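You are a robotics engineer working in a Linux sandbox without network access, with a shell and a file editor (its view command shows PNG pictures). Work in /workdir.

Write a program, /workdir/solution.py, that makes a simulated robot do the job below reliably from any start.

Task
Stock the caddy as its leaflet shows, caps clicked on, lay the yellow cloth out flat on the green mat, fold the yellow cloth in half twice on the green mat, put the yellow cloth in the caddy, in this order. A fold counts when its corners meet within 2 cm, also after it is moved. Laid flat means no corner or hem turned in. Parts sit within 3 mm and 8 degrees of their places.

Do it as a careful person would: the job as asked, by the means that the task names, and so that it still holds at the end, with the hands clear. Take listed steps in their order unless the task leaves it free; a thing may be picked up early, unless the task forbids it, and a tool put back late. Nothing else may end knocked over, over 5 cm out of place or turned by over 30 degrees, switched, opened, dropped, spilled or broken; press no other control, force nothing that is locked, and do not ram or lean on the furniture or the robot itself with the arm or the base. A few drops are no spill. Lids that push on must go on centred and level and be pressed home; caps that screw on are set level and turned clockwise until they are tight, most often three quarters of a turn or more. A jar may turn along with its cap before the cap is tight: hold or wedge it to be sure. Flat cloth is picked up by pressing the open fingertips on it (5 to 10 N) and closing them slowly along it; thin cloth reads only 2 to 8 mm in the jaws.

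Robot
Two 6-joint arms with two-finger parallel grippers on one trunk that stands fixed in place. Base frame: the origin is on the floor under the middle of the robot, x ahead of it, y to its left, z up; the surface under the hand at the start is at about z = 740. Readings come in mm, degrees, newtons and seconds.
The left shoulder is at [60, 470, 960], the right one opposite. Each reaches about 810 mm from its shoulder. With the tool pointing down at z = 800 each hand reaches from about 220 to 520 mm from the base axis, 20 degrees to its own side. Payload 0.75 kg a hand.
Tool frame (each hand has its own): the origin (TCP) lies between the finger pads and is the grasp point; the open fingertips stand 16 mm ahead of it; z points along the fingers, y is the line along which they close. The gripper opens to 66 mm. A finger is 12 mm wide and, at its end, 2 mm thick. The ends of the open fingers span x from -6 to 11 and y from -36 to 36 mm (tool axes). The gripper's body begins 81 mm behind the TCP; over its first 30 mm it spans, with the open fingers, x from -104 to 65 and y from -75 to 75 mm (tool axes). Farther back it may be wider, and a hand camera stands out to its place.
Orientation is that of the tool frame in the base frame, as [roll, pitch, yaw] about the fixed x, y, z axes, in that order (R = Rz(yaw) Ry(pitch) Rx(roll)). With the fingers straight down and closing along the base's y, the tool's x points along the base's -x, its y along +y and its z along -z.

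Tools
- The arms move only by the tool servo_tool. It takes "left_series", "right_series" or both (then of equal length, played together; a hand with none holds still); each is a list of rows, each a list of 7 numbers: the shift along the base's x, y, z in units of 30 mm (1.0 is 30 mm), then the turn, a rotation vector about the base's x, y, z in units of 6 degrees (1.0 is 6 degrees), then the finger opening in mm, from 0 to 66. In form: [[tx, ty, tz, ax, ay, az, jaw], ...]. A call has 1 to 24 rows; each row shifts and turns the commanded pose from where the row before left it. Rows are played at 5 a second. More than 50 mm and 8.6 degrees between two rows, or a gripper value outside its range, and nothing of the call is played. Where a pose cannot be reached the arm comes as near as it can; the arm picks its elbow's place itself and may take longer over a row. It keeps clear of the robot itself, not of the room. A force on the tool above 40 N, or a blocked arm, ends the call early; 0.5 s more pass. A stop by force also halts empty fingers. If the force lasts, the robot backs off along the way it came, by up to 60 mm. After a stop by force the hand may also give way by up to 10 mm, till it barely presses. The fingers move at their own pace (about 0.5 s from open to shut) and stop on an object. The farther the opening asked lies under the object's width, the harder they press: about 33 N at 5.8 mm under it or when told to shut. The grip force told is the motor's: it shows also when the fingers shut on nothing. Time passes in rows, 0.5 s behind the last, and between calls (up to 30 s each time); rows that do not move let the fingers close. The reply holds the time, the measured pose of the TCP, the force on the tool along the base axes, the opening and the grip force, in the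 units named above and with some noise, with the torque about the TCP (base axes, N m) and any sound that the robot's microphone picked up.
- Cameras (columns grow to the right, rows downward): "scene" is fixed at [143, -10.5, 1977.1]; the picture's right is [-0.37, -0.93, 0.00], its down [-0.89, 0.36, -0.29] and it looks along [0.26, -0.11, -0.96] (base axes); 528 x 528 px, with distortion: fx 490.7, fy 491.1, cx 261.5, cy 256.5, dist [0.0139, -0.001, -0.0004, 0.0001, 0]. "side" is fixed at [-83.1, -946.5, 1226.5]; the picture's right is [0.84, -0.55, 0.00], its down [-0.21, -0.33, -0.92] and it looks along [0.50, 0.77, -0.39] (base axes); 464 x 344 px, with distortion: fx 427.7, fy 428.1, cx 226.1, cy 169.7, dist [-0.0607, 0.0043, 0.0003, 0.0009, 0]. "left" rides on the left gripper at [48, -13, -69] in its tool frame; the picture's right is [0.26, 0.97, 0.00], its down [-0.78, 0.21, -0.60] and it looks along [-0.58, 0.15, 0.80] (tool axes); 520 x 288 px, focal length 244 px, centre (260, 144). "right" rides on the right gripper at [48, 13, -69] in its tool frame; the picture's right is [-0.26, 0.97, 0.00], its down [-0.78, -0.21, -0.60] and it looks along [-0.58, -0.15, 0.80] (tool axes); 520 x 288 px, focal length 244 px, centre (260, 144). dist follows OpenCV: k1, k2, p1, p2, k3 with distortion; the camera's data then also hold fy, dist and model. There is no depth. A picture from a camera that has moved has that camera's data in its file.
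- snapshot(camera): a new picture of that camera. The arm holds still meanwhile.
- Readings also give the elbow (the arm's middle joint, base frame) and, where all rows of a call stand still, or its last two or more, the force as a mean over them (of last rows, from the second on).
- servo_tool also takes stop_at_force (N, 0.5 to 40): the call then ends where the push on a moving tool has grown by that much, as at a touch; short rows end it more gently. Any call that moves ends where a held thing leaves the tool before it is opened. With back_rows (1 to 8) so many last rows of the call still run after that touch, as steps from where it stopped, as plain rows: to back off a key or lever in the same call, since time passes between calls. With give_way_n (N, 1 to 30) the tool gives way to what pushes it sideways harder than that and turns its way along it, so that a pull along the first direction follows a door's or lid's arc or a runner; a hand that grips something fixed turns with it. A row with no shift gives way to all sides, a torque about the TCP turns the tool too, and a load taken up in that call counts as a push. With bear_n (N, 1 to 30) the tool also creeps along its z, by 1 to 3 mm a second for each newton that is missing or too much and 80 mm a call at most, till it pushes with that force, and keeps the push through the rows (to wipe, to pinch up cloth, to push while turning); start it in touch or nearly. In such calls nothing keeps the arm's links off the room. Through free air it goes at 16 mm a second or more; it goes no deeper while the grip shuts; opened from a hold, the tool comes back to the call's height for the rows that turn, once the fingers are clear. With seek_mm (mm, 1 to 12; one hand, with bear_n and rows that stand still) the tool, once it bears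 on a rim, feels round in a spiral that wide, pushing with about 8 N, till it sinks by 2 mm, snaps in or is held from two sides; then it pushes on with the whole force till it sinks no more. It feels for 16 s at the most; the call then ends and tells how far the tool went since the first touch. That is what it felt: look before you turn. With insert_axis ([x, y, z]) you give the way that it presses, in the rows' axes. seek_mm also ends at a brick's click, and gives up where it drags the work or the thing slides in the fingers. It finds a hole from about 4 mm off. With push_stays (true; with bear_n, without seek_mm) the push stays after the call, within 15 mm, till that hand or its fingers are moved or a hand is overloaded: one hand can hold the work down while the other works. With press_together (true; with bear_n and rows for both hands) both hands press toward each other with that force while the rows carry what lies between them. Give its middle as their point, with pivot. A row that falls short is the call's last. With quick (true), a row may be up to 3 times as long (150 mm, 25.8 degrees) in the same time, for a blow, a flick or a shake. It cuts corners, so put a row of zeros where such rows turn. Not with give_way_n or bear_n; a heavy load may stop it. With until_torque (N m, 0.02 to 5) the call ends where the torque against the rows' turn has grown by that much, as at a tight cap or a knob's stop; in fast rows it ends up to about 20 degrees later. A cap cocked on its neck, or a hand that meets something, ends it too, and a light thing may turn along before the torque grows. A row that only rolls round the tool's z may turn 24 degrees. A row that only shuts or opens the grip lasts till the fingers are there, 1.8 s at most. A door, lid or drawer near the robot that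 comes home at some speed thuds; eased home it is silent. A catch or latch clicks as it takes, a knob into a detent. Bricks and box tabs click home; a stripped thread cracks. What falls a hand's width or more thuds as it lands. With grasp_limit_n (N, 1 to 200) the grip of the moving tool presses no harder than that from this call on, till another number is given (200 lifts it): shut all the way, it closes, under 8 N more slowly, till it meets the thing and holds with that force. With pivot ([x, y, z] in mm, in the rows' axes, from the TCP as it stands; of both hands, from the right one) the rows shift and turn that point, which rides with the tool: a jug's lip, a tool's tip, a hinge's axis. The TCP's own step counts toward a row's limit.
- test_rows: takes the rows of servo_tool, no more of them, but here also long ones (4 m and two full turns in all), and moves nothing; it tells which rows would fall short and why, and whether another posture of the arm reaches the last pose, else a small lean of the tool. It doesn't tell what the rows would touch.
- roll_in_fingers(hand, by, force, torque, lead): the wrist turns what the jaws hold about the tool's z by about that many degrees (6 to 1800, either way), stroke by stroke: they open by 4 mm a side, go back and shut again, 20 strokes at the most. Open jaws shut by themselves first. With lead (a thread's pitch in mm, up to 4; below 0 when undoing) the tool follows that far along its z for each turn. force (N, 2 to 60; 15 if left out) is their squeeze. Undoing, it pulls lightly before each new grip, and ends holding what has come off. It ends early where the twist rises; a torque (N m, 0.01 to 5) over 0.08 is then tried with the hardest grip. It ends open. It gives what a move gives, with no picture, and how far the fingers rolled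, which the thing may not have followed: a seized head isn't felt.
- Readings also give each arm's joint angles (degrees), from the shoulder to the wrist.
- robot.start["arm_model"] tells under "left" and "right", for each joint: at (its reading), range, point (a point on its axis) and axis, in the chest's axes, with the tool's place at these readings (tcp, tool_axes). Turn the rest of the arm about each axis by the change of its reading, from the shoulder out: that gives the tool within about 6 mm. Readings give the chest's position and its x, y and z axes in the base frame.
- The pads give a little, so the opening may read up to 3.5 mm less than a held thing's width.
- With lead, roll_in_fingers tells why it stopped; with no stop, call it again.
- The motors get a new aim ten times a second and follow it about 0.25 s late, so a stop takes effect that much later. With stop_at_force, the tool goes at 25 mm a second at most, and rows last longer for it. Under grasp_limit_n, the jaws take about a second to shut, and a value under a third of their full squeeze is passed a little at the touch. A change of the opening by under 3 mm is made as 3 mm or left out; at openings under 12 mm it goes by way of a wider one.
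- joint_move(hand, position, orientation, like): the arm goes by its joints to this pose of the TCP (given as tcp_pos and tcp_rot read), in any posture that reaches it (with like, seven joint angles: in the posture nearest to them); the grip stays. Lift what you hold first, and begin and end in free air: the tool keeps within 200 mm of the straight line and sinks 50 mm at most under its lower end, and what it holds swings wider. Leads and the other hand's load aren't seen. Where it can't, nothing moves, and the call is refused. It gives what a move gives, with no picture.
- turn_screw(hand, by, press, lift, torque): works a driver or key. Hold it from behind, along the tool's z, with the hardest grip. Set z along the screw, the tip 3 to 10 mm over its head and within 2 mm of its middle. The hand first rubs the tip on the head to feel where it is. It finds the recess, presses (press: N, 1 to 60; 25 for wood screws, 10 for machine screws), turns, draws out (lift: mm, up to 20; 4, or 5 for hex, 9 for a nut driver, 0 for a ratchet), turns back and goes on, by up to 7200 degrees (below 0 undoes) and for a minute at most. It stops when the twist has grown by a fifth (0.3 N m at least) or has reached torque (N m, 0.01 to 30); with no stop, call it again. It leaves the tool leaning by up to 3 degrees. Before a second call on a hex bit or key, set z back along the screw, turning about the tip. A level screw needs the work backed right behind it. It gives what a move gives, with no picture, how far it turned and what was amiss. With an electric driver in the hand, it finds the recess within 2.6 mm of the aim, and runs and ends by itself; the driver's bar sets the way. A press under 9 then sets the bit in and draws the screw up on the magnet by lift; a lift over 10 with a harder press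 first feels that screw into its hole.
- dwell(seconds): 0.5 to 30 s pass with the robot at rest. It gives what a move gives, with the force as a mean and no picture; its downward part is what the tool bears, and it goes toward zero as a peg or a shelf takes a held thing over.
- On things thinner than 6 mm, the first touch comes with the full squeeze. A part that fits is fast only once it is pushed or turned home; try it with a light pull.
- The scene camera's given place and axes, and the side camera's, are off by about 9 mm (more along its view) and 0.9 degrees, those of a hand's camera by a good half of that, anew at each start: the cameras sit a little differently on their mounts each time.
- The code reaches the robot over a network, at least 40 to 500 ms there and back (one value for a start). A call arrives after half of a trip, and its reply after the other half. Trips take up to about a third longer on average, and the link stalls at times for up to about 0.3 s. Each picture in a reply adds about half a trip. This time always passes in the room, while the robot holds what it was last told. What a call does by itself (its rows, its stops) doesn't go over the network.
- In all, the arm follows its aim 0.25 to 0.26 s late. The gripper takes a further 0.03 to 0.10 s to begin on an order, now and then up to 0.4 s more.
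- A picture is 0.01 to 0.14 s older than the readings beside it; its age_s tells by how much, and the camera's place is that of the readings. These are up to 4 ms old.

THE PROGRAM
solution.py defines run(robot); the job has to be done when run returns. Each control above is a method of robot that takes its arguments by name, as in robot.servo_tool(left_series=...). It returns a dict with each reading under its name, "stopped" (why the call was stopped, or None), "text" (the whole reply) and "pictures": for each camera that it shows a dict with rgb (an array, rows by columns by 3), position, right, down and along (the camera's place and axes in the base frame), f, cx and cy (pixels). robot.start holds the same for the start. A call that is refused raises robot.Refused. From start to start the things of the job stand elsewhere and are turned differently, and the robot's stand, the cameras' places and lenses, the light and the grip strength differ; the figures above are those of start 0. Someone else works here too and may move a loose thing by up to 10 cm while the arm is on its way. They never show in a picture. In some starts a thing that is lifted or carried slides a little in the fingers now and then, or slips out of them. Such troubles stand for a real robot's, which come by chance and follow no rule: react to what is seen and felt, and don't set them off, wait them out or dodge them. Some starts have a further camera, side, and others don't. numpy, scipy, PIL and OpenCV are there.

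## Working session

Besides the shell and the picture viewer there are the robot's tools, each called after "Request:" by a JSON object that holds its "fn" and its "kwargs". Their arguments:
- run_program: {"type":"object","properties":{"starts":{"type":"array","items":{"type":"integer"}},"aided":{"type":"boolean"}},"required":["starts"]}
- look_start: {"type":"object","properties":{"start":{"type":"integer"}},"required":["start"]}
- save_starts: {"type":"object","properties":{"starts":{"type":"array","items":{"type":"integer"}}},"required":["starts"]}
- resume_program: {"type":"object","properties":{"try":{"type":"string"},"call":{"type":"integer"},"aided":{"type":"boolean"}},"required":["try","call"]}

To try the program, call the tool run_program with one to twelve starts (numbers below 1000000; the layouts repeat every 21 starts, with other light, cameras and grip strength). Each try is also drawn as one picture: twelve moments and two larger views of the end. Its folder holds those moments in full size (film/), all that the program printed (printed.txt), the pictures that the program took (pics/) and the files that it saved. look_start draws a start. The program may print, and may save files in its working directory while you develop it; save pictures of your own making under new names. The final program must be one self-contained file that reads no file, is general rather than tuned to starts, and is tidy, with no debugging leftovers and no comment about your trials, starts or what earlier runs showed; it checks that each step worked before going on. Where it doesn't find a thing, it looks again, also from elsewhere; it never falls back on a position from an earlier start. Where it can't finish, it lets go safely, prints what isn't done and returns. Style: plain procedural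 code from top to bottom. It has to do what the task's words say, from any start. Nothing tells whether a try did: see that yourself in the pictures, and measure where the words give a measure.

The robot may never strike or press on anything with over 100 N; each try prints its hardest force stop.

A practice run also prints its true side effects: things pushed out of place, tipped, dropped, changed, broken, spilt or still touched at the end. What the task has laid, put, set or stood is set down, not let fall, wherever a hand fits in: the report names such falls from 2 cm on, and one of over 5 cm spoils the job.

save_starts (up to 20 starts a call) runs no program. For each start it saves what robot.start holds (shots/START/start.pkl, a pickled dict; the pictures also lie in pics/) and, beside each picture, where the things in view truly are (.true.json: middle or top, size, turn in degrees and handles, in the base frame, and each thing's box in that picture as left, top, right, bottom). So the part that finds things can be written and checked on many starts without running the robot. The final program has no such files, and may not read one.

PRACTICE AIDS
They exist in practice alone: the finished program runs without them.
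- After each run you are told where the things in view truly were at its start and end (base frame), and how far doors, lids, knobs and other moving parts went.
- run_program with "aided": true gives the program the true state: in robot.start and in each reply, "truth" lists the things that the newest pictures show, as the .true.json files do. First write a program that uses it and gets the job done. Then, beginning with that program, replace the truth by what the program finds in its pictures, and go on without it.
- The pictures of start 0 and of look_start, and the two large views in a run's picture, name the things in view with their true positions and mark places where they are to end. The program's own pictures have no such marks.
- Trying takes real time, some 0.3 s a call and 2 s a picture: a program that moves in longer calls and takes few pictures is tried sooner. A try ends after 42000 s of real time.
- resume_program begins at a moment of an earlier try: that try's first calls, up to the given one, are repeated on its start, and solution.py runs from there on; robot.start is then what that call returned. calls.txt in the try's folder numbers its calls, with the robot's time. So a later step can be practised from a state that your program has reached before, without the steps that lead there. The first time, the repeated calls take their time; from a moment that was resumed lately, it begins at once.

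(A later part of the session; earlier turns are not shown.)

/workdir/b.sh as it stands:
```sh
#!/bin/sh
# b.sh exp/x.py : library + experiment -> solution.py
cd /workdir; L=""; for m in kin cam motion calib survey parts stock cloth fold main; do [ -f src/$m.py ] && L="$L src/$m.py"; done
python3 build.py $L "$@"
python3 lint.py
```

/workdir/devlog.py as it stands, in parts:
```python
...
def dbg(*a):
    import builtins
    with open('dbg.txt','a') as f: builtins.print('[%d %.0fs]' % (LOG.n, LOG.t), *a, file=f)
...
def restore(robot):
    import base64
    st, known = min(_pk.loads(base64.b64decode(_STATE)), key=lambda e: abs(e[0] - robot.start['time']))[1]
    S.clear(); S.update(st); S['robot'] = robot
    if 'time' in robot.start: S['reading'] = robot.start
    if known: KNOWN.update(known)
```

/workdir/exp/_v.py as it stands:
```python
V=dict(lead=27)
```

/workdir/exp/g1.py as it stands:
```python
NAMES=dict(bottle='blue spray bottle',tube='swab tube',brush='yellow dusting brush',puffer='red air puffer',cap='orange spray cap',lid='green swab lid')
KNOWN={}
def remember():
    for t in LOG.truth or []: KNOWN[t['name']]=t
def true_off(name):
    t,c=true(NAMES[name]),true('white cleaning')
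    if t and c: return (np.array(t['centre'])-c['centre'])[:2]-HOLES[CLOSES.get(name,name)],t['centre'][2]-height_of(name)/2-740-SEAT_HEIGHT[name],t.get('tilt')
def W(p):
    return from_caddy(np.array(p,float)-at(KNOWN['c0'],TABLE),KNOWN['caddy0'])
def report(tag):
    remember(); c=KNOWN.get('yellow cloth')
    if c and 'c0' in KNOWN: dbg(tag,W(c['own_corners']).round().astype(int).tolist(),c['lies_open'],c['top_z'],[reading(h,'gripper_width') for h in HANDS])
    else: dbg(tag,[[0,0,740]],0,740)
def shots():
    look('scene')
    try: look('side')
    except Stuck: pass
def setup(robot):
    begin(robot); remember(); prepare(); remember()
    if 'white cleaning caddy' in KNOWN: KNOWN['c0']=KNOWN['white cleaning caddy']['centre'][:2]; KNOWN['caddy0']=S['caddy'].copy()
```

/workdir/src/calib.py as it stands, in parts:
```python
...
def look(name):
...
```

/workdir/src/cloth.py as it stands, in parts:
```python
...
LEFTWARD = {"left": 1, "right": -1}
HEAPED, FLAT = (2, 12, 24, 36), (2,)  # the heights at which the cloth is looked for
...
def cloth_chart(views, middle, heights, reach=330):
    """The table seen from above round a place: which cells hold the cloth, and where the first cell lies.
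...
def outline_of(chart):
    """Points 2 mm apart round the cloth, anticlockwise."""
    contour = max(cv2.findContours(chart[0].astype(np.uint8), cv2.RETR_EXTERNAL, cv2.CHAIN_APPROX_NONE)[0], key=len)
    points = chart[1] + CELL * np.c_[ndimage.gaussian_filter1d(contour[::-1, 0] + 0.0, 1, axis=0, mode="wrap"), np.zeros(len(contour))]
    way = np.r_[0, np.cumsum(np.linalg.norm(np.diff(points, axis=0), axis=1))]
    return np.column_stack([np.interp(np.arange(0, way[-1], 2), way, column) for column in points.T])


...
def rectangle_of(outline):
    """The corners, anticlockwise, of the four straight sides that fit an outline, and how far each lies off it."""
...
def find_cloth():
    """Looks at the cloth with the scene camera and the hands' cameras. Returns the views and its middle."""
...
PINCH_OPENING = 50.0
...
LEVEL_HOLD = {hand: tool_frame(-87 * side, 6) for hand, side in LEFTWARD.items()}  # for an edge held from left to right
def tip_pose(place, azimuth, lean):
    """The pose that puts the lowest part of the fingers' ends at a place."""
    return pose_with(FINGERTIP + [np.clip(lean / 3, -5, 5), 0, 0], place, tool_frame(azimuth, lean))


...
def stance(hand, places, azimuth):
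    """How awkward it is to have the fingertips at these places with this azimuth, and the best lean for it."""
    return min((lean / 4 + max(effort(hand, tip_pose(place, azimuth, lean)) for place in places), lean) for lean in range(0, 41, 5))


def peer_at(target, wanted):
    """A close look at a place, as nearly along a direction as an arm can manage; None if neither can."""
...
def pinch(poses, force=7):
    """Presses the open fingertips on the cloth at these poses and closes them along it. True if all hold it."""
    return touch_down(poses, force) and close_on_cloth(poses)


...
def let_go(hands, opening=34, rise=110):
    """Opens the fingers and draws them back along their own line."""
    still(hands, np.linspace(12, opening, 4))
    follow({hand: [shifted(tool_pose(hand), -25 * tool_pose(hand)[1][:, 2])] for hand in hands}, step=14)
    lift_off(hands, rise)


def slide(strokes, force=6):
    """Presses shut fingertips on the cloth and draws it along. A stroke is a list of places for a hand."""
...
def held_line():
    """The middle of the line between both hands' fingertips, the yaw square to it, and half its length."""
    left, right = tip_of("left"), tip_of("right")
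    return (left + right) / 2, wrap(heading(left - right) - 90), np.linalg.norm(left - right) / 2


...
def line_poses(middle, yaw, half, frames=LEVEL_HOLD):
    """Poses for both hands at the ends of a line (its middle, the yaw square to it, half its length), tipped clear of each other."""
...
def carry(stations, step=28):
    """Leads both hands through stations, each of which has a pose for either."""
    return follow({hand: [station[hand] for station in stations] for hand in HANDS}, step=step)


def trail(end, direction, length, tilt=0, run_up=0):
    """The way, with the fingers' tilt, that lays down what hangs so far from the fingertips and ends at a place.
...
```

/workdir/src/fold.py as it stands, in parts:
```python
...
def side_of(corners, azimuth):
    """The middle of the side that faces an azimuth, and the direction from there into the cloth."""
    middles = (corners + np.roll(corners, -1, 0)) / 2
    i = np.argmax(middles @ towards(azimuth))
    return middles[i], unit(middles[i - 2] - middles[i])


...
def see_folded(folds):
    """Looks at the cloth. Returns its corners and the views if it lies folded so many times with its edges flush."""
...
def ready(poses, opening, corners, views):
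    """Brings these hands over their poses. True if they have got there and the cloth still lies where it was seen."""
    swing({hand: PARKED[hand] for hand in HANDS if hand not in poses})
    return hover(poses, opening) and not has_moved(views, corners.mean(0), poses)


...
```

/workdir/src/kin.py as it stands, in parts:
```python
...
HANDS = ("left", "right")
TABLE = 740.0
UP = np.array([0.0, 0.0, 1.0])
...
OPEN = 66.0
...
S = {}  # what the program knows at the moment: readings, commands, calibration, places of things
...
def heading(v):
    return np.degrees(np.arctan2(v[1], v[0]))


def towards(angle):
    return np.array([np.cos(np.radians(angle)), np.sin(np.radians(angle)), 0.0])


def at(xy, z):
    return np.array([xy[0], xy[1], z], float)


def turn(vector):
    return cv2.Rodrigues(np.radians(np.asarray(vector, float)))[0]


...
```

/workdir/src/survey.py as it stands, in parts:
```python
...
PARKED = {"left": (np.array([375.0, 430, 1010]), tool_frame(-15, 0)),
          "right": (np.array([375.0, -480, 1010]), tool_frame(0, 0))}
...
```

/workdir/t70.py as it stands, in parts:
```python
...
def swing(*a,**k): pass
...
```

View /workdir/v/a.jpg

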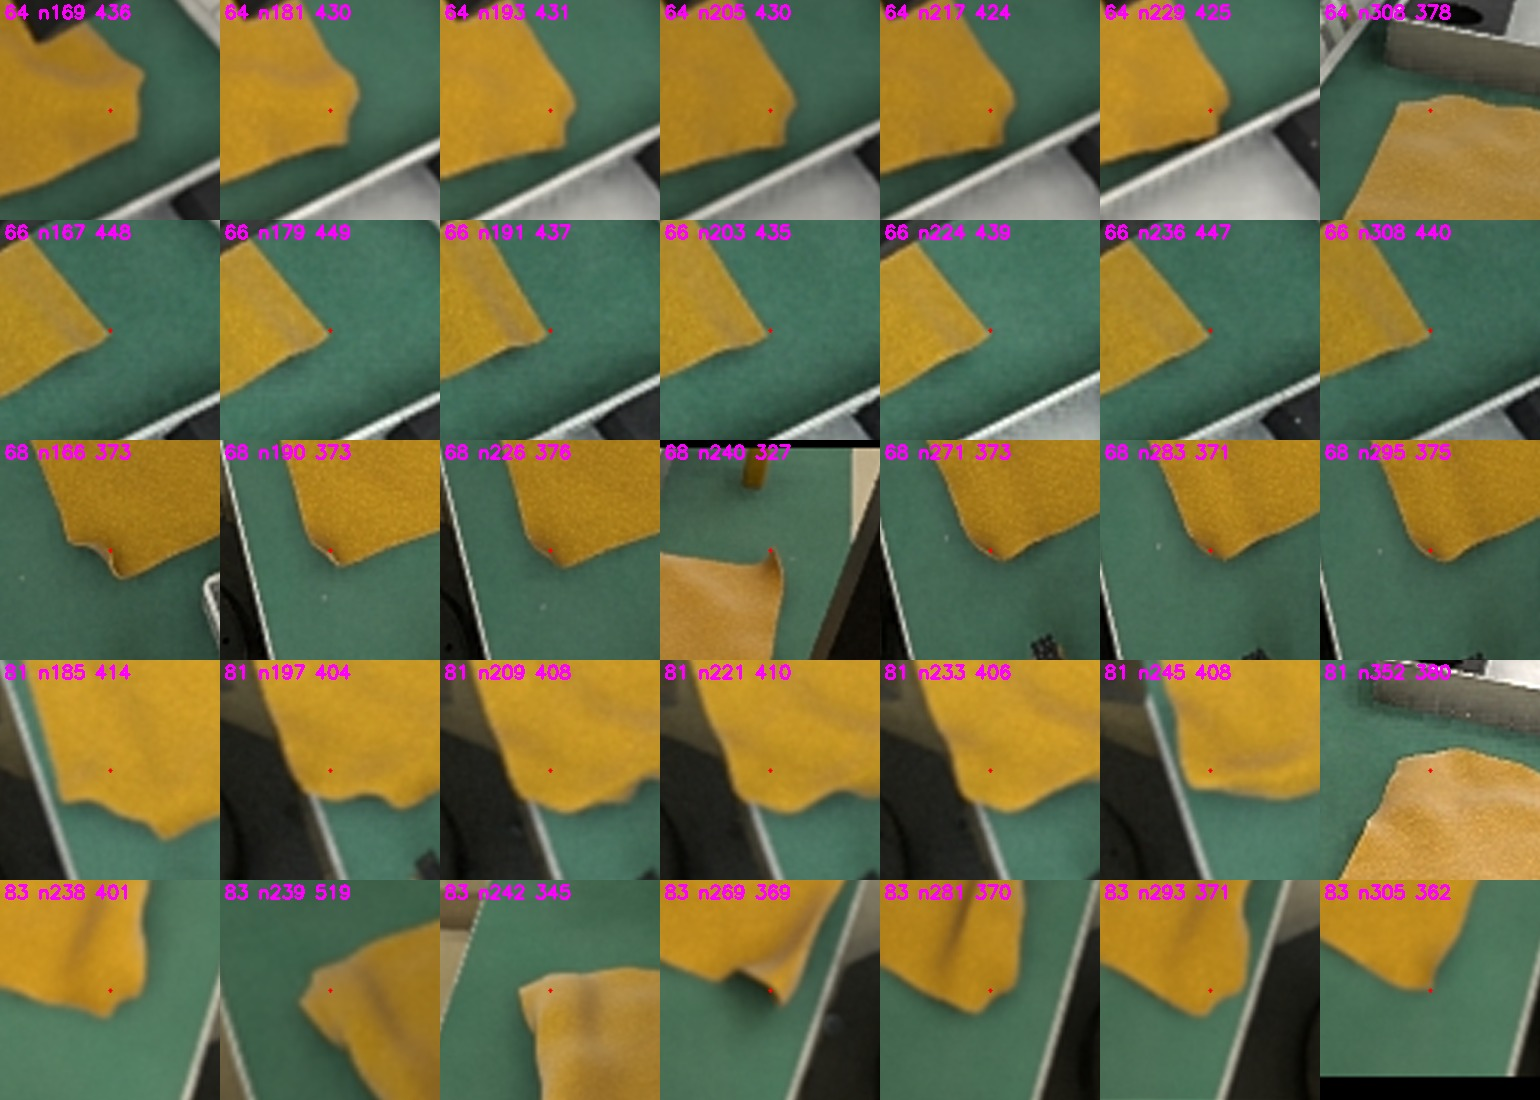

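```bash
cd /workdir && diff src_053/fold.py src/fold.py; diff src_053/cloth.py src/cloth.py; python3 cs.py 054 78 290 316 | cut -c1-200; python3 cs.py 054 42 112 140 | cut -c1-200; cat ov.py
```

```text
146,152c146,153
< def rub_corner(tips, gaps):
<     """Rubs the bluntest corner inwards, which rolls out what is tucked under it, and then outwards."""
<     tip, gap = tips[gaps.argmax()], gaps.max()
<     inward = unit(tips.mean(0) - tip)
<     stroke = [tip + by * inward for by in (12, 2 * gap + 28, -10)]
<     dbg("  rub", gaps.round(), tip.round())
<     slide({min(HANDS, key=lambda hand: stance(hand, stroke, radial(hand, tip))): stroke}, 4)
---
> def rub_corner(outline, corner, middle):
>     """Rubs a blunt corner inwards, which rolls out what is tucked under it, and then outwards."""
>     edge = outline[np.linalg.norm(outline - corner, axis=1).argmin()]
>     inward = unit(edge - corner + 10 * unit(middle - corner))
>     out = np.clip(edge[0] - S["front"] - 15, -2, 10)
>     stroke = [edge + by * inward for by in (8, 2 * np.linalg.norm(edge - corner) + 26, -out)]
>     dbg("  rub", corner.round(), np.linalg.norm(edge - corner).round(), edge.round())
>     slide({min(HANDS, key=lambda hand: stance(hand, stroke, radial(hand, edge))): stroke}, 4)
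209c210
<         shortfall, leeway = SIDE - sides_of(corners).min(), np.interp(near_misses, (0, 4, 14, 30), (0, 4, 4, 14))
---
>         shortfall, leeway = SIDE - sides_of(corners).min(), np.interp(near_misses, (0, 4, 16, 30), (0, 1.5, 2, 12))
216,217c217,218
<         if area > 0.9 and shortfall < 12 and gaps.max() > 8 and rubs < 2 and (strokes or direction is None):
<             rub_corner(tips, gaps)
---
>         if area > 0.9 and shortfall < 12 and gaps.max() > 8 and rubs < 4 and (strokes or direction is None):
>             rub_corner(outline, corners[gaps.argmax()], middle)
332,340d332
< def pat(corner, inward):
<     """Presses a corner of the folded cloth flat with the left hand's open fingertips."""
<     across = np.cross(inward, UP)
<     poses = {"left": tip_pose(corner - 14 * inward - 47 * across + 4 * UP, heading(-inward), 0)}
<     if hover(poses, OPEN):
<         touch_down(poses, 6)
<     lift_off(poses)
< 
< 
349c341
<     goal = far - 29 * along + ((start - end) @ across + 4) * across
---
>     goal = far - 26 * along + ((start - end) @ across + 4) * across
369d360
<     pat(far + SIDE / 4 * across, along)
425c416
<     return (np.abs(to_caddy(corners) - TRAY_MIDDLE)[:, :2] < [106, 102]).all()
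---
>     return (np.abs(to_caddy(corners) - TRAY_MIDDLE)[:, :2] < TRAY_HALF + 5).all()
191a192,215
> def peer_at(target, wanted):
>     """A close look at a place, as nearly along a direction as an arm can manage; None if neither can."""
>     options = []
>     for hand, azimuth, lean, distance in product(HANDS, range(-150, 151, 15), range(-35, 26, 10), (200, 250, 310)):
>         camera, R = camera_in_tool(hand), tool_frame(azimuth, lean)
>         pose = pose_with(camera["t"] + distance * camera["R"][:, 2], target, R)
>         options.append((70 * np.linalg.norm(R @ camera["R"][:, 2] - unit(wanted)) + distance / 8 + strain(hand, pose), hand, pose))
>     cost, hand, pose = min(((cost + effort(hand, pose), hand, pose) for cost, hand, pose in sorted(options, key=lambda o: o[0])[:60]),
>                            key=lambda option: option[0])
>     dbg("  peer", hand, round(cost), pose[0].round(), (pose[1] @ camera_in_tool(hand)["R"][:, 2]).round(1), round(np.linalg.norm(pose[0] - target)))
>     if cost > 200:
>         return None
>     swing({other: PARKED[other] for other in HANDS if other != hand})
>     swing({hand: carried_up(hand, pose)}, OPEN)
>     go(hand, pose, rest=1)
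>     view = look(hand)
>     go(hand, carried_up(hand, pose))
>     return view
> 
> 
> def carried_up(hand, pose):
>     return at(pose[0], max(pose[0][2], 900)), pose[1]
> 
> 
293 see 14 [[283 154 745|295 -139 741|587 -133 741|577 161 744]] 1.0 749.0 [65.7 66.1]
293 area 1.03 flaw 6.6 [299. 296. 295. 297.] 290.0 [7. 3. 3. 3.]
296 lost 0
302 pinch [(left ([436.4 143.7 740.9]) 2.7) (right ([437.5 -122.3 740.5]) 2.7)]
314 FOLD1 [[437 257 741|424 -32 749|432 -22 743|408 272 745]] 0.53 755.0 [65.7 65.7]
314 area 0 flaw 13.8 [145. 306. 156. 299.|[284.0 -33.0|429.0 -36.0|439.0 269.0|283.0 266.0]|3. -6. 0. -2.]
314 peer left 47 [506. 324. 794.|-0.7 -0.6 -0.5] 115
117 see 4 [[325 -168 741|335 123 745|630 118 750|622 -175 741]] 0.98 750.0 [65.9 65.7]
117 area 1.02 flaw 4.5 [297. 298. 296. 290.] 289.0 [4. 3. 5. 4.]
120 lost 0
125 STOP held thing
126 pinch [(left ([485.5 105.8 741.4]) 2.5) (right ([474.3 -155.3 740.3]) 2.5)]
138 FOLD1 [[422 -33 741|414 258 741|398 269 749|423 -27 743]] 0.52 753.0 [65.9 65.7]
138 area 0 flaw 12.0 [148. 305. 149. 298.|[278.0 -36.0|426.0 -32.0|418.0 272.0|269.0 263.0]|1. -9. -7. -3.]
138 peer left 48 [484. 327. 794.|-0.7 -0.6 -0.5] 115
# ov.py RUN START[:from:to] ... : top-down orthophotos (env CAM, default left), with true corners -> v/a.jpg
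from offl import *
import sys,os
cam=os.environ.get('CAM','left');ims=[];lab=[];st=float(os.environ.get('MM',2.0))
for spec in sys.argv[2:]:
    s0,a,b=(list(map(int,spec.split(':')))+[1,10**9])[:3]
    V,K=views_of(f'runs/{sys.argv[1]}_start{s0}',[cam],a,b)
    for v in V:
        if cam in HANDS and v['t'][2]<1060: continue
        c=[t for t in v['truth'] or [] if t['name']=='yellow cloth']
        m=on_plane(v,np.array([260.,160.]),748) if cam in HANDS else np.array([430,S['caddy'][1]+280,748.]);cs=[]
        if c: cs=from_caddy(np.array(c[0]['own_corners'])-at(K['c0'],TABLE));m=from_caddy(np.array(c[0]['centre'])-at(K['c0'],TABLE))
        s=(np.arange(220)-110)*st;X,Y=np.meshgrid(m[0]-s,m[1]-s,indexing='ij')
        P=np.dstack([X,Y,np.full_like(X,748)]);im=cv2.remap(v['rgb'],project(v,P).astype(np.float32),None,cv2.INTER_CUBIC)
        g=im.astype(np.float32);L=g[...,0];y=(g[...,0]>g[...,2]*1.5)&(g[...,0]>g[...,1])
        if y.sum()>100:
            lo,hi=np.percentile(L[y],(1,99.5));g[y]=(np.clip((L[y]-lo)/(hi-lo+1e-3),0,1)[:,None]*0.75+0.25)*[255,225,90]
        im=np.ascontiguousarray(g.astype(np.uint8))
        for i,q in enumerate(cs):
            e=on_plane(v,project(v,q),748);u=((m[1]-e[1])/st+110,(m[0]-e[0])/st+110);dots(im,u,(255,0,0),2);cv2.putText(im,str(i),(int(u[0])+3,int(u[1])-3),0,0.45,(0,0,255),1)
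        ims.append(im);lab.append(f"{s0} n{v['n']}")
montage(ims,'v/a.jpg',cols=int(os.environ.get('COLS',8)),labels=lab)
```

```bash
cd /workdir && cat > t74.py <<'E'
# fold-1 pinch place relative to the true middle of the hem vs offset of F over N
import sys,re,glob,ast,numpy as np
rows=[]
for r in sys.argv[1:]:
  for d in sorted(glob.glob(f'runs/{r}_start*')):
    L=re.sub(r'\n(?!\[\d+ \d+s\])',' ',open(d+'/dbg.txt').read()).split('\n');last=None;pin=None
    for i,l in enumerate(L):
        if ' pinch ' in l: pin=[np.array(eval('['+x+']')) for x in re.findall(r'array\(\[(.*?)\]',l)];w=re.findall(r'\), ([\d.]+)\)',l)
        m=re.match(r'\[(\d+) \d+s\] (see \d+|FOLD1) (\[\[.*?\]\]) ([\d.]+) ([\d.]+)',l)
        if not m: continue
        c=np.array(ast.literal_eval(m[3]),float)
        if m[2].startswith('see'): last=c
        elif last is not None and len(pin)==2:
            f=last;mid=f.mean(0);order=[int(np.argmax((f-mid)@v)) for v in ([-1,1,0],[1,1,0],[1,-1,0],[-1,-1,0])]
            f=f[order];c=c[order];last=None
            for side,(n,k),p,ww in zip('LR',((0,1),(3,2)),pin,w):
                u=(f[k]-f[n])[:2];ln=np.linalg.norm(u);u/=ln;v=np.array([u[1],-u[0]])*(1 if side=='L' else -1)
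                o=(p-(f[n]+f[k])/2)[:2];yaw=np.degrees(np.arctan2(u[1],u[0]))
                rows.append((o@u,f'{d[5:]:12} {side} along %5.1f inset %4.1f hem %d yaw %3d w {ww} zN %2d zF %2d ear %s | F-N %4d %4d'%(o@u,o@v,ln,yaw,f[n,2]-740,f[k,2]-740,'N' if order[n]%2 else 'F',*((c[k]-c[n])[:2]*[1,1 if side=='L' else -1]))))
for s in 'LR':
    for _,t in sorted(rows):
        if f' {s} along' in t: print(t)
E
python3 t74.py 050 053 054
```

```text
053_start57  L along  -5.8 inset  5.8 hem 282 yaw   6 w 2.6 zN  1 zF  1 ear N | F-N   18   14
050_start3   L along  -2.8 inset 12.7 hem 285 yaw   0 w 2.6 zN 13 zF  1 ear N | F-N   -4    1
050_start15  L along  -2.7 inset 15.1 hem 294 yaw   0 w 2.5 zN  1 zF  1 ear N | F-N    3    1
050_start2   L along  -2.0 inset 14.1 hem 290 yaw  -6 w 2.5 zN  1 zF  1 ear F | F-N    1  -10
053_start46  L along  -1.7 inset 16.1 hem 297 yaw  -1 w 2.4 zN  1 zF  5 ear N | F-N    3    2
053_start47  L along  -1.6 inset 13.0 hem 290 yaw   0 w 2.5 zN  1 zF 11 ear F | F-N   -2   -5
054_start79  L along  -1.1 inset 11.7 hem 287 yaw   0 w 2.7 zN  2 zF 10 ear F | F-N    4  -10
050_start5   L along  -0.8 inset  4.0 hem 292 yaw  -6 w 2.5 zN  9 zF  1 ear N | F-N   -1  -32
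053_start50  L along  -0.6 inset 18.5 hem 295 yaw  -1 w 2.7 zN  1 zF  1 ear N | F-N    2   -1
054_start65  L along   0.4 inset  9.8 hem 291 yaw  -6 w 2.7 zN  7 zF 10 ear N | F-N   15   11
053_start49  L along   0.4 inset 14.2 hem 293 yaw   0 w 2.5 zN  9 zF  1 ear F | F-N    8   -5
054_start69  L along   0.6 inset 16.9 hem 293 yaw   0 w 2.6 zN  1 zF  9 ear F | F-N    3  -10
053_start54  L along   1.2 inset 17.7 hem 293 yaw   2 w 2.6 zN  1 zF  1 ear N | F-N    3    3
053_start56  L along   1.4 inset 16.6 hem 295 yaw  -2 w 2.4 zN  3 zF  2 ear N | F-N    7    8
050_start9   L along   1.5 inset 12.8 hem 292 yaw  -1 w 2.4 zN  2 zF  1 ear F | F-N    2   -6
054_start83  L along   1.5 inset 12.2 hem 291 yaw  -2 w 2.5 zN  1 zF  1 ear N | F-N   15   12
053_start43  L along   1.6 inset 14.5 hem 287 yaw  -2 w 2.7 zN  1 zF  7 ear N | F-N    3    2
050_start7   L along   2.9 inset 16.4 hem 296 yaw   0 w 2.6 zN  1 zF  1 ear N | F-N    4    1
050_start1   L along   3.1 inset 11.6 hem 291 yaw   4 w 2.4 zN  2 zF  3 ear N | F-N    1    9
054_start80  L along   3.1 inset 15.2 hem 293 yaw  -2 w 2.7 zN  1 zF  1 ear F | F-N    3   -2
054_start42  L along   3.2 inset 14.6 hem 295 yaw   0 w 2.5 zN  5 zF 10 ear N | F-N  -16   11
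053_start61  L along   3.4 inset 12.8 hem 289 yaw  -1 w 2.6 zN  1 zF  1 ear N | F-N    8    9
050_start6   L along   3.5 inset 13.2 hem 294 yaw   0 w 2.5 zN  1 zF  9 ear N | F-N   -2   -2
050_start10  L along   3.9 inset  9.4 hem 283 yaw   1 w 2.5 zN 12 zF 22 ear N | F-N  -12   -6
053_start58  L along   4.0 inset 13.1 hem 293 yaw  -4 w 2.7 zN  4 zF  8 ear F | F-N    2    1
050_start19  L along   4.1 inset 14.4 hem 291 yaw   0 w 11.1 zN 13 zF  1 ear N | F-N   -7   -1
054_start75  L along   4.1 inset 11.8 hem 287 yaw   1 w 3.5 zN  1 zF 11 ear F | F-N  -10    3
053_start48  L along   5.2 inset 15.5 hem 293 yaw   2 w 2.4 zN  1 zF  1 ear N | F-N   -1    0
050_start11  L along   5.6 inset 10.9 hem 293 yaw  -3 w 2.6 zN  1 zF  1 ear N | F-N    2    2
050_start17  L along   5.8 inset 10.3 hem 288 yaw  10 w 2.8 zN  1 zF 11 ear F | F-N   -4   -2
054_start78  L along   6.1 inset 13.9 hem 294 yaw   1 w 2.7 zN  5 zF  4 ear F | F-N  -29   15
053_start61  L along   6.4 inset 11.2 hem 287 yaw  -3 w 2.6 zN  1 zF 18 ear F | F-N   -6  -12
050_start17  R along  -4.8 inset  8.1 hem 285 yaw   9 w 2.5 zN  1 zF  1 ear N | F-N   26   23
050_start2   R along  -4.5 inset 12.3 hem 292 yaw  -5 w 2.5 zN  1 zF  1 ear N | F-N    1    3
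054_start78  R along  -3.2 inset 13.8 hem 292 yaw   1 w 2.7 zN  1 zF  1 ear N | F-N    8  -10
050_start10  R along  -2.7 inset 12.8 hem 290 yaw   2 w 2.5 zN  1 zF  4 ear F | F-N    1   -2
053_start61  R along  -2.4 inset 13.5 hem 294 yaw  -2 w 2.6 zN  2 zF  1 ear N | F-N    0    3
050_start11  R along  -2.4 inset 21.6 hem 293 yaw  -3 w 2.6 zN  5 zF  1 ear F | F-N    2   -2
053_start47  R along  -2.2 inset 10.2 hem 293 yaw   1 w 2.5 zN  1 zF  7 ear N | F-N    1   -1
053_start46  R along  -0.5 inset 15.2 hem 290 yaw  -2 w 2.4 zN  6 zF  4 ear F | F-N    6   -3
054_start69  R along  -0.3 inset 10.2 hem 295 yaw   0 w 2.6 zN  1 zF  1 ear N | F-N  -13    5
053_start48  R along   0.2 inset 12.1 hem 291 yaw   4 w 2.7 zN  1 zF 10 ear F | F-N   -3   -8
050_start5   R along   0.3 inset  9.4 hem 295 yaw   0 w 2.5 zN  5 zF  1 ear F | F-N    1    0
054_start42  R along   0.4 inset 16.2 hem 297 yaw  -1 w 2.5 zN  1 zF  1 ear F | F-N    1   -6
054_start65  R along   0.5 inset 14.6 hem 292 yaw  -4 w 2.7 zN  9 zF  1 ear F | F-N    3   -7
053_start56  R along   0.5 inset  6.9 hem 294 yaw  -4 w 2.4 zN  1 zF  3 ear F | F-N    2   -3
053_start43  R along   0.7 inset 11.4 hem 292 yaw  -1 w 2.7 zN  5 zF 11 ear F | F-N    1  -10
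053_start50  R along   0.7 inset 14.5 hem 292 yaw   0 w 2.7 zN  1 zF  1 ear F | F-N    1   -1
050_start9   R along   0.8 inset 11.3 hem 290 yaw   0 w 2.4 zN  1 zF  1 ear N | F-N   -2    2
053_start61  R along   1.2 inset 11.5 hem 294 yaw   0 w 2.6 zN  1 zF  1 ear F | F-N    4   -1
054_start75  R along   1.3 inset 16.6 hem 295 yaw   3 w 2.6 zN  1 zF  1 ear N | F-N    1   -7
050_start1   R along   1.7 inset 14.5 hem 292 yaw   2 w 2.4 zN  1 zF  1 ear F | F-N    0   -6
050_start15  R along   1.8 inset 15.3 hem 297 yaw   0 w 2.5 zN  1 zF  1 ear F | F-N    3    0
054_start83  R along   2.0 inset 12.2 hem 293 yaw  -1 w 2.5 zN  1 zF  1 ear F | F-N    5   -7
050_start7   R along   2.5 inset 10.8 hem 294 yaw   1 w 2.6 zN  1 zF  1 ear F | F-N    2   -5
053_start54  R along   2.7 inset 12.9 hem 289 yaw   2 w 2.6 zN  1 zF 13 ear F | F-N   -4   -5
054_start80  R along   2.8 inset  7.0 hem 294 yaw  -4 w 2.7 zN  1 zF  1 ear N | F-N    3    3
050_start6   R along   2.8 inset 15.9 hem 296 yaw   0 w 2.5 zN  1 zF  2 ear F | F-N    2   -1
054_start79  R along   2.9 inset  8.6 hem 291 yaw  -3 w 2.4 zN 12 zF  2 ear N | F-N  -11   12
050_start19  R along   3.0 inset  8.5 hem 282 yaw  -1 w 11.2 zN  1 zF 19 ear F | F-N  -13    5
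053_start57  R along   3.4 inset 12.8 hem 287 yaw   3 w 2.6 zN  2 zF  1 ear F | F-N    3   -4
053_start58  R along   4.4 inset 14.3 hem 282 yaw  -4 w 2.7 zN  2 zF  1 ear N | F-N   -2   -1
050_start3   R along   5.1 inset 10.7 hem 280 yaw   0 w 3.1 zN  1 zF  9 ear F | F-N  -13   -8
053_start49  R along   5.5 inset 10.5 hem 293 yaw   0 w 10.0 zN  1 zF  1 ear N | F-N    1    6
```

```bash
cd /workdir && cat > t75.py <<'E'
# for each own corner: pinches near it before the first nearly flat state, and its inset there
import sys,re,glob,ast,numpy as np
ideal=np.array([[0,0],[1,0],[1,1],[0,1.]])*294
def insets(c):
    best=None
    for flip in (1,-1):
        for skip in ((0,),(1,),(2,),(3,),(1,3),(0,2)):
            k=[i for i in range(4) if i not in skip];a=ideal*[1,flip];A=a[k]-a[k].mean(0);B=c[k,:2]-c[k,:2].mean(0)
            th=np.arctan2((A[:,0]*B[:,1]-A[:,1]*B[:,0]).sum(),(A*B).sum());R=np.array([[np.cos(th),-np.sin(th)],[np.sin(th),np.cos(th)]])
            q=(a-a[k].mean(0))@R.T+c[k,:2].mean(0);d=np.linalg.norm(q-c[:,:2],axis=1);cost=np.sqrt(d+1).sum()
            if best is None or cost<best[0]: best=(cost,d)
    return best[1]
rows=[]
for r in sys.argv[1:]:
  for d in sorted(glob.glob(f'runs/{r}_start*')):
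    L=re.sub(r'\n(?!\[\d+ \d+s\])',' ',open(d+'/dbg.txt').read()).split('\n');c=None;near=[[] for _ in range(4)];out=None;rounds=0
    for l in L:
        if ' pinch ' in l and c is not None and out is None:
            rounds+=1
            for x,w in zip(re.findall(r'array\(\[(.*?)\]',l),re.findall(r'\), ([\d.]+)\)',l)):
                p=np.array(eval('['+x+']'))
                for k in range(4):
                    dist=np.linalg.norm((p-c[k])[:2])
                    if dist<62: near[k].append(f'{rounds}:{dist:.0f}/{float(w):.0f}')
        m=re.match(r'\[(\d+) \d+s\] (see \d+|FOLD1) (\[\[.*?\]\]) ([\d.]+) ([\d.]+)',l)
        if not m: continue
        if m[2]=='FOLD1': break
        c=np.array(ast.literal_eval(m[3]),float)
        if float(m[4])>=0.965 and out is None: out=insets(c),c[:,2]-740
    if out:
        for k in range(4): rows.append((k%2,out[0][k],f'{d[5:]:12} c{k} inset {out[0][k]:3.0f} z {out[1][k]:2.0f} rounds {rounds} '+' '.join(near[k])))
for _,_,t in sorted(rows): print(t)
E
python3 t75.py 050 053 054 | awk '$2=="c1"||$2=="c3"||$4>=9'
```

```text
054_start42  c0 inset   9 z  1 rounds 2 1:34/7
050_start19  c2 inset  10 z  1 rounds 6 2:56/2 4:44/0 5:52/2 6:36/2
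053_start46  c2 inset  10 z  4 rounds 5 2:53/4 4:34/3 5:36/3
054_start75  c2 inset  11 z  1 rounds 4 2:45/9
053_start58  c0 inset  11 z  1 rounds 4 3:53/2 4:61/3
053_start54  c0 inset  17 z  1 rounds 3 1:60/6 3:23/3
054_start69  c2 inset  18 z  4 rounds 5 4:36/2
050_start9   c2 inset  23 z  1 rounds 4 2:40/0 3:41/4 4:35/2
050_start5   c0 inset  28 z  2 rounds 3 1:11/12 3:22/2
054_start66  c0 inset  32 z  1 rounds 3 1:34/17 2:50/15 3:19/6
054_start80  c2 inset  65 z  2 rounds 3 2:50/2 3:50/3
054_start80  c1 inset   0 z  1 rounds 3 2:59/2 3:38/2
054_start80  c3 inset   0 z  1 rounds 3 3:33/2
050_start15  c1 inset   0 z  1 rounds 4 1:53/6 3:57/2 4:36/3
053_start61  c1 inset   0 z  2 rounds 4 3:60/2
053_start46  c3 inset   0 z  1 rounds 5 2:61/4 3:43/2 5:41/3
053_start58  c1 inset   1 z  8 rounds 4 1:34/9 4:36/2
050_start5   c3 inset   1 z  1 rounds 3 3:38/2
054_start75  c3 inset   1 z  1 rounds 4 2:43/9 4:46/2
053_start48  c3 inset   1 z  1 rounds 6 2:61/5 4:39/4
053_start47  c3 inset   1 z 10 rounds 8 1:49/9 2:35/5 4:34/3 6:37/3 7:22/3
050_start5   c1 inset   1 z 10 rounds 3 2:38/2
054_start64  c3 inset   2 z  1 rounds 4 2:41/3 3:25/9
053_start58  c3 inset   2 z  2 rounds 4 2:44/6 4:55/3
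054_start42  c3 inset   2 z  1 rounds 2 
050_start9   c3 inset   2 z  1 rounds 4 2:41/2
050_start2   c1 inset   2 z  1 rounds 6 3:60/2 4:27/0 5:28/2
053_start56  c3 inset   2 z  3 rounds 2 2:37/2
050_start10  c1 inset   3 z  4 rounds 4 2:47/10
050_start9   c1 inset   3 z -12 rounds 4 1:50/3 4:39/2
053_start54  c1 inset   3 z  1 rounds 3 1:45/6 2:44/12
054_start66  c3 inset   3 z  2 rounds 3 2:55/7 3:35/2
053_start49  c3 inset   3 z  1 rounds 6 4:44/3 6:36/2
054_start66  c1 inset   3 z  1 rounds 3 1:45/17 2:56/15
050_start6   c1 inset   3 z  1 rounds 4 1:41/4 2:41/11
054_start79  c3 inset   3 z 18 rounds 4 2:32/10 3:43/2
053_start50  c1 inset   3 z  1 rounds 2 1:42/8
050_start1   c1 inset   3 z  1 rounds 4 1:39/4 3:34/2
050_start7   c3 inset   3 z  1 rounds 3 2:25/2
054_start75  c1 inset   3 z 11 rounds 4 1:46/11 2:54/4 3:39/8
054_start65  c1 inset   4 z  7 rounds 7 1:55/9 4:42/3 6:42/3
050_start15  c3 inset   4 z  1 rounds 4 2:43/2 3:53/3
053_start54  c3 inset   4 z 13 rounds 3 2:40/3 3:34/3
050_start6   c3 inset   4 z  2 rounds 4 3:38/3
054_start83  c3 inset   5 z  1 rounds 8 3:39/2 4:34/2 5:37/3 7:25/2
050_start19  c1 inset   5 z 13 rounds 6 2:40/2 3:42/3 6:38/2
054_start81  c1 inset   5 z  1 rounds 5 1:56/12 2:40/9 3:44/4
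050_start19  c3 inset   5 z 19 rounds 6 1:60/5 2:33/3 4:30/3
053_start49  c1 inset   6 z  1 rounds 6 1:43/6 2:42/9 4:54/3 5:32/2
050_start7   c1 inset   6 z  1 rounds 3 1:35/6 2:55/3 3:43/2
053_start48  c1 inset   6 z 10 rounds 6 1:36/7 2:49/4 3:51/9 6:40/2
050_start2   c3 inset   6 z  1 rounds 6 3:43/3 6:38/2
054_start83  c1 inset   7 z  1 rounds 8 3:52/2 6:33/3
050_start11  c1 inset   7 z  1 rounds 4 2:60/3 4:36/3
054_start78  c3 inset   8 z  4 rounds 8 2:23/7 4:47/2 6:40/2
054_start68  c1 inset   8 z 17 rounds 5 2:17/0 3:15/4 4:18/8
054_start79  c1 inset   9 z  3 rounds 4 1:35/8 4:38/3
050_start3   c3 inset   9 z 13 rounds 7 3:30/4 4:62/2 5:29/2 6:51/2
050_start17  c1 inset  10 z 12 rounds 5 2:25/7 4:36/5
053_start46  c1 inset  10 z  5 rounds 5 1:44/14 4:52/4
050_start11  c3 inset  10 z  1 rounds 4 1:28/7 3:28/2
053_start56  c1 inset  10 z  3 rounds 2 1:50/11 2:50/22
054_start42  c1 inset  11 z  5 rounds 2 1:46/7
050_start1   c3 inset  13 z  2 rounds 4 3:60/2 4:36/3
050_start10  c3 inset  13 z 18 rounds 4 1:59/6 4:14/2
054_start69  c1 inset  13 z  1 rounds 5 3:44/2 5:31/3
053_start61  c3 inset  16 z 15 rounds 4 1:57/6 2:48/3 4:27/3
053_start43  c3 inset  16 z 15 rounds 14 2:10/6 3:52/4 4:44/2 7:43/3 8:48/6 10:27/4 13:12/10
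050_start3   c1 inset  16 z  9 rounds 7 1:50/13 2:51/4 5:44/3 7:34/3
053_start43  c1 inset  17 z  1 rounds 14 1:50/10 2:58/11 3:41/10 4:29/3 5:50/0 6:54/9 11:33/3 14:37/3
053_start47  c1 inset  19 z  1 rounds 8 3:56/10 4:41/2 8:18/2
054_start65  c3 inset  23 z  1 rounds 7 2:22/10 3:30/7 4:27/6 5:10/16 7:41/2
053_start50  c3 inset  24 z  1 rounds 2 2:32/2
054_start78  c1 inset  25 z  1 rounds 8 1:41/13 2:49/4 3:49/10 5:19/11 7:52/2 8:27/3
054_start64  c1 inset  27 z  1 rounds 4 1:49/4 4:13/2
054_start69  c3 inset  28 z 20 rounds 5 2:33/4 4:34/12
050_start17  c3 inset  41 z  1 rounds 5 3:41/3 5:42/4
053_start57  c3 inset  44 z  1 rounds 5 2:20/6 3:15/7 4:43/2
054_start81  c3 inset  47 z  2 rounds 5 2:50/3 4:38/2 5:40/2
054_start68  c3 inset  50 z  1 rounds 5 1:50/10 5:48/2
053_start57  c1 inset  63 z  5 rounds 5 1:43/4 2:56/23
```

```bash
cd /workdir && cat > t76.py <<'E'
# history of insets of the worst corner over nearly flat looks, with the action between
import sys,re,glob,ast,numpy as np
exec(open('t75.py').read().split('rows=[]')[0])
for r in sys.argv[1:]:
  for d in sorted(glob.glob(f'runs/{r}_start*')):
    L=re.sub(r'\n(?!\[\d+ \d+s\])',' ',open(d+'/dbg.txt').read()).split('\n');H=[];act='';c=None
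    for l in L:
        if '  rub ' in l and c is not None:
            p=np.array([float(x) for x in re.findall(r'\[([^\[\]]*)\]',l)[-1].split()]);act+='r%d'%np.linalg.norm(c[:,:2]-p[:2],axis=1).argmin()
        elif ' slid ' in l and 'r' not in act[-2:]: act+='s'
        elif ' pinch ' in l and c is not None:
            act+='P'+''.join(str(k) for x in re.findall(r'array\(\[(.*?)\]',l) for k in range(4) if np.linalg.norm((np.array(eval('['+x+']'))-c[k])[:2])<62)
        m=re.match(r'\[(\d+) \d+s\] (see \d+|FOLD1) (\[\[.*?\]\]) ([\d.]+) ([\d.]+)',l)
        if not m: continue
        if m[2]=='FOLD1': break
        c=np.array(ast.literal_eval(m[3]),float)
        if float(m[4])>=0.95: H.append((act,insets(c),c[:,2]-740,[('N' if c[k,0]<c[:,0].mean() else 'F') for k in range(4)]));act=''
    if len(H)>1:
        for k in range(4):
            if max(h[1][k] for h in H)>=13: print(f'{d[5:]:12} c{k}',' '.join(f'<{h[0] if i else ""}> {h[1][k]:.0f}{"^%d"%h[2][k] if h[2][k]>4 else ""}{h[3][k]}' for i,h in enumerate(H)))
E
python3 t76.py 050 053 054
```

```text
050_start17  c1 <> 44N <r1> 53N <sr1P23ss> 10^12F <r3> 8^11F <r3> 9^11F <s> 7^11F
050_start17  c3 <> 15F <r1> 7F <sr1P23ss> 41N <r3> 38N <r3> 27N <s> 14N
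050_start3   c1 <> 16^9F <r1> 16^9F <r1> 16^9F
050_start5   c0 <> 28F <r1> 30F <r1> 29F
050_start9   c1 <> 6N <s> 3N <r1> 15N <s> 0N <r1> 0N <P30s> 2N
050_start9   c2 <> 41N <s> 23N <r1> 3N <s> 9N <r1> 5N <P30s> 1N
053_start43  c1 <> 23N <r1> 17N <r1> 14N <s> 16N <PP12P2P203P1P23s> 6N <r3> 6N
053_start43  c3 <> 22^14F <r1> 16^15F <r1> 14^15F <s> 14^15F <PP12P2P203P1P23s> 15^13F <r3> 7^11F
053_start46  c2 <> 29N <r2> 10N <s> 2^6N
053_start47  c0 <> 38N <r0> 6N <r1> 5N
053_start47  c1 <> 9N <r0> 19N <r1> 1N
053_start50  c3 <> 24F <s> 7F
053_start54  c0 <> 17F <r0> 2F
053_start57  c1 <> 72^5F <r3> 72^5F <s> 63^5F <P32s> 1F <r3> 1F <r3> 2F <s> 3F <s> 1F <P01s> 9F <r3> 7F <r3> 7F
053_start57  c3 <> 46N <r3> 46N <s> 44N <P32s> 75^15N <r3> 64N <r3> 64N <s> 62N <s> 55N <P01s> 42N <r3> 31N <r3> 18N
053_start61  c3 <> 16^15F <r3> 10^18F
054_start64  c1 <> 27F <r1> 21F <r1> 20F <r1> 18F <r1> 15F <P32s> 20F <r1> 20F <r1> 20F <r1> 20F <r1> 20F <s> 20F <s> 20F <P03s> 21F <r1> 18F <r1> 20F
054_start64  c3 <> 2N <r1> 2N <r1> 2N <r1> 1N <r1> 1N <P32s> 5N <r1> 5N <r1> 5N <r1> 5N <r1> 5N <s> 2N <s> 1N <P03s> 15^10N <r1> 15^10N <r1> 12^11N
054_start65  c3 <> 23F <r3> 11F
054_start66  c0 <> 32F <r0> 30F <r0> 30F <r0> 30F <r0> 34F <s> 27F <s> 25F <P12s> 26F <r0> 27F <r0> 27F <r0> 28F <r0> 26F <s> 26F <s> 23F
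054_start68  c3 <> 50F <r3> 43F <r3> 43F <r3> 44F <r3> 32F <P01s> 24F <r3> 17F <r3> 14F
054_start69  c2 <> 2F <r3P01sss> 18F <P32s> 5F
054_start69  c3 <> 56^9F <r3P01sss> 28^20F <P32s> 0^9F
054_start78  c1 <> 40N <s> 25N <r1> 15N <r1> 3N
054_start80  c2 <> 53F <s> 65F <r2> 65F <r2> 61F <s> 41F <P01s> 1F
054_start81  c1 <> 5F <r3> 2F <r3> 2F <r3> 2F <r3> 2F <s> 2F <P10s> 54N <r1> 39N <r1> 36N <r1> 36N <r1> 23N <s> 33N <s> 25N
054_start81  c3 <> 47N <r3> 32N <r3> 39N <r3> 41N <r3> 40N <s> 27N <P10s> 23F <r1> 20F <r1> 23F <r1> 23F <r1> 24F <s> 21F <s> 22F
054_start83  c1 <> 29F <sP32sP01P32P2sss> 7F
```

```bash
cd /workdir
sed -n 300,312p runs/054_start83/calls.txt; cat exp/f12.py | head -30; cat v.sh
cat > exp/f13.py <<'E'
def rep(tag): look('scene'); report(tag)
def fold1(corners,views,ways,watch=False):
    poses = {}
    for hand, side in LEFTWARD.items():
        edge, inward = side_of(corners, 90 * side)
        place = edge + 14 * inward
        poses[hand] = tip_pose(place, heading(inward), stance(hand, [place], heading(inward))[1])
    ready(poses, PINCH_OPENING, corners, views); pinch(poses)
    line, yaw, half = held_line()
    end = at([S["front"] + 48, max(0.4 * S["front"] + 16, S["caddy"][1] + 290)], TABLE)
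    way = [line_poses(place, 0, half + 1, {hand: turn([0, -tilt, 0]) @ LEVEL_HOLD[hand] for hand in HANDS}) for place, tilt in ways(end)]
    level = {hand: turn(yaw * UP) @ LEVEL_HOLD[hand] for hand in HANDS}
    carry([line_poses(line + height * UP, yaw, half + 1, level) for height in (80, 165)], 24)
    if watch: look('left'); look('right'); rep('hang')
    if watch:
        for w in way:
            carry([w],20); look('left'); rep('st'); dbg('  line',held_line())
    else: carry(way[:1],24); carry(way[1:],20)
    let_go(HANDS); swing(PARKED,OPEN); rep('laid')
def cornerat(c,az): return max(c,key=lambda k:k@towards(az))
def run(robot):
    restore(robot); S['leeway']=99
    views, middle = find_cloth(); corners,flaw=rectangle_of(outline_of(cloth_chart(views, middle, FLAT))); report('flat')
    c=cornerat(corners,135); peer_at(c,[0,0,-1]); report('TOP')
    fold1(corners,views,lambda end: trail(end, towards(180), 125, 20, 70),True)
    seen=see_folded(1); c=cornerat(seen[0],45); u=-towards(45)
    peer_at(c-15*towards(45),[-1,-1,-0.8]); report('LOW1L')
    for a,b,e in ((42,58,40),(30,62,30)):
        swing(PARKED,OPEN); slide({'left':[c+a*u,c+b*u]},4); peer_at(c-15*towards(45),[-1,-1,-0.8]); report('IN')
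        swing(PARKED,OPEN); slide({'left':[c+b*u,c+e*u]},4); peer_at(c-15*towards(45),[-1,-1,-0.8]); report('OUT')
E
./b.sh exp/g1.py exp/f13.py --resume 054_start83 306
```

```text
300 536.9 s servo_tool
301 538.4 s servo_tool
302 541.5 s servo_tool
303 541.7 s snapshot
304 544.9 s servo_tool
305 545.1 s snapshot
306 545.5 s snapshot
307 547.7 s servo_tool
308 548.2 s snapshot
309 548.5 s snapshot
310 550.7 s servo_tool
311 551.6 s servo_tool
312 552.5 s servo_tool
def run(robot):
    restore(robot); S.update(slack={1:4,2:99},lead=V['lead']); dbg(V)
    fold_second(*see_folded(1))
    put_in_caddy(*see_folded(2))
    see_folded(2)
#!/bin/sh
# v.sh exp/fN.py RUN CALL "dict(...)" : resume experiment with parameters V
cd /workdir; echo "V=dict($4)" > exp/_v.py; ./b.sh exp/cl.py exp/_v.py $1 --resume $2 $3 | grep -v "TAB\|release"; true
duplicates []
```

Request:
{"fn": "resume_program", "kwargs": {"try": "054_start83", "call": 306, "aided": true}}

```text
start 83: the program crashed; ended at 552 s after 4 calls; force stops 0; side effects: none; picture: runs/055_start83/film.png
truly, at the start (base frame, mm): blue spray bottle middle [390.0, -33.0, 794.0], turned -29.0 degrees; swab tube middle [320.0, -260.0, 781.0], turned -40.0 degrees; yellow dusting brush middle [296.0, -188.0, 785.0], turned -80.0 degrees; red air puffer middle [284.0, -47.0, 796.0], turned 34.0 degrees; orange spray cap middle [328.0, -353.0, 752.0], turned 89.0 degrees; green swab lid middle [363.0, -403.0, 748.0], turned 140.0 degrees; yellow cloth middle [463.0, -48.0, 759.0], its own corners [[410.0, 6.0, 741.0], [399.0, -90.0, 784.0], [545.0, -130.0, 741.0], [510.0, 5.0, 744.0]], 26% lying open; green mat top [574.0, 16.0, 740.0], turned -90.0 degrees; caddy top [471.0, -260.0, 744.0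], turned -90.0 degrees; white cleaning caddy middle [500.0, -260.0, 754.0], turned -90.0 degrees
truly, at the end (base frame, mm): blue spray bottle middle [537.0, -501.0, 757.0], turned -98.0 degrees; swab tube middle [320.0, -260.0, 781.0], turned -40.0 degrees; yellow dusting brush middle [408.0, -478.0, 747.0], turned -80.0 degrees; red air puffer middle [536.0, -408.0, 762.0], turned -47.0 degrees; orange spray cap middle [328.0, -353.0, 752.0], turned 89.0 degrees; green swab lid middle [363.0, -403.0, 748.0], turned 140.0 degrees; yellow cloth middle [437.0, 15.0, 742.0], its own corners [[592.0, 154.0, 741.0], [577.0, -133.0, 741.0], [284.0, -126.0, 741.0], [301.0, 164.0, 741.0]], 98% lying open; green mat top [574.0, 16.0, 740.0], turned -90.0 degrees; caddy top [471.0, -260.0, 744.0], turned -90.0 degrees; white cleaning caddy middle [500.0, -260.0, 754.0], turned -90.0 degrees
Traceback (most recent call last):
  File "solution.py", line 2315, in run
    _run(lg)
    ~~~~^^^^
  File "solution.py", line 2278, in run
    views, middle = find_cloth(); corners,flaw=rectangle_of(outline_of(cloth_chart(views, middle, FLAT))); report('flat')
                    ~~~~~~~~~~^^
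  File "solution.py", line 1544, in find_cloth
    views += [look(hand) for hand in hands]
              ~~~~^^^^^^
  File "solution.py", line 476, in look
    raw["free"] = clear_of_fingers(raw, reading(name, "gripper_width"))
                  ~~~~~~~~~~~~~~~~^^^^^^^^^^^^^^^^^^^^^^^^^^^^^^^^^^^^^
  File "solution.py", line 456, in clear_of_fingers
    margin = 9 if view["name"] in S["fingers"] else 31
                                  ~^^^^^^^^^^^
KeyError: 'fingers'
```

```bash
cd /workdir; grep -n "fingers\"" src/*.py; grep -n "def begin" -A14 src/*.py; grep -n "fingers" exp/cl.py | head
```

```text
src/calib.py:77:    margin = 9 if view["name"] in S["fingers"] else 31
src/calib.py:113:    S["fingers"][hand] = camera, edges
src/calib.py:208:    camera, fingers = S["fingers"][hand]
src/calib.py:269:def begin(robot):
src/calib.py-270-    S.clear()
src/calib.py-271-    S.update(robot=robot, reading=robot.start, sounds="", gain={}, fingers={}, feet={}, seated=[],
src/calib.py-272-             jaw={hand: OPEN for hand in HANDS},
src/calib.py-273-             play={hand: np.zeros(6) for hand in HANDS}, push={hand: np.zeros(3) for hand in HANDS},
src/calib.py-274-             model={"left": np.zeros(15), "right": np.zeros(15), "scene": np.zeros(6), "side": np.zeros(6)})
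src/calib.py-275-
```

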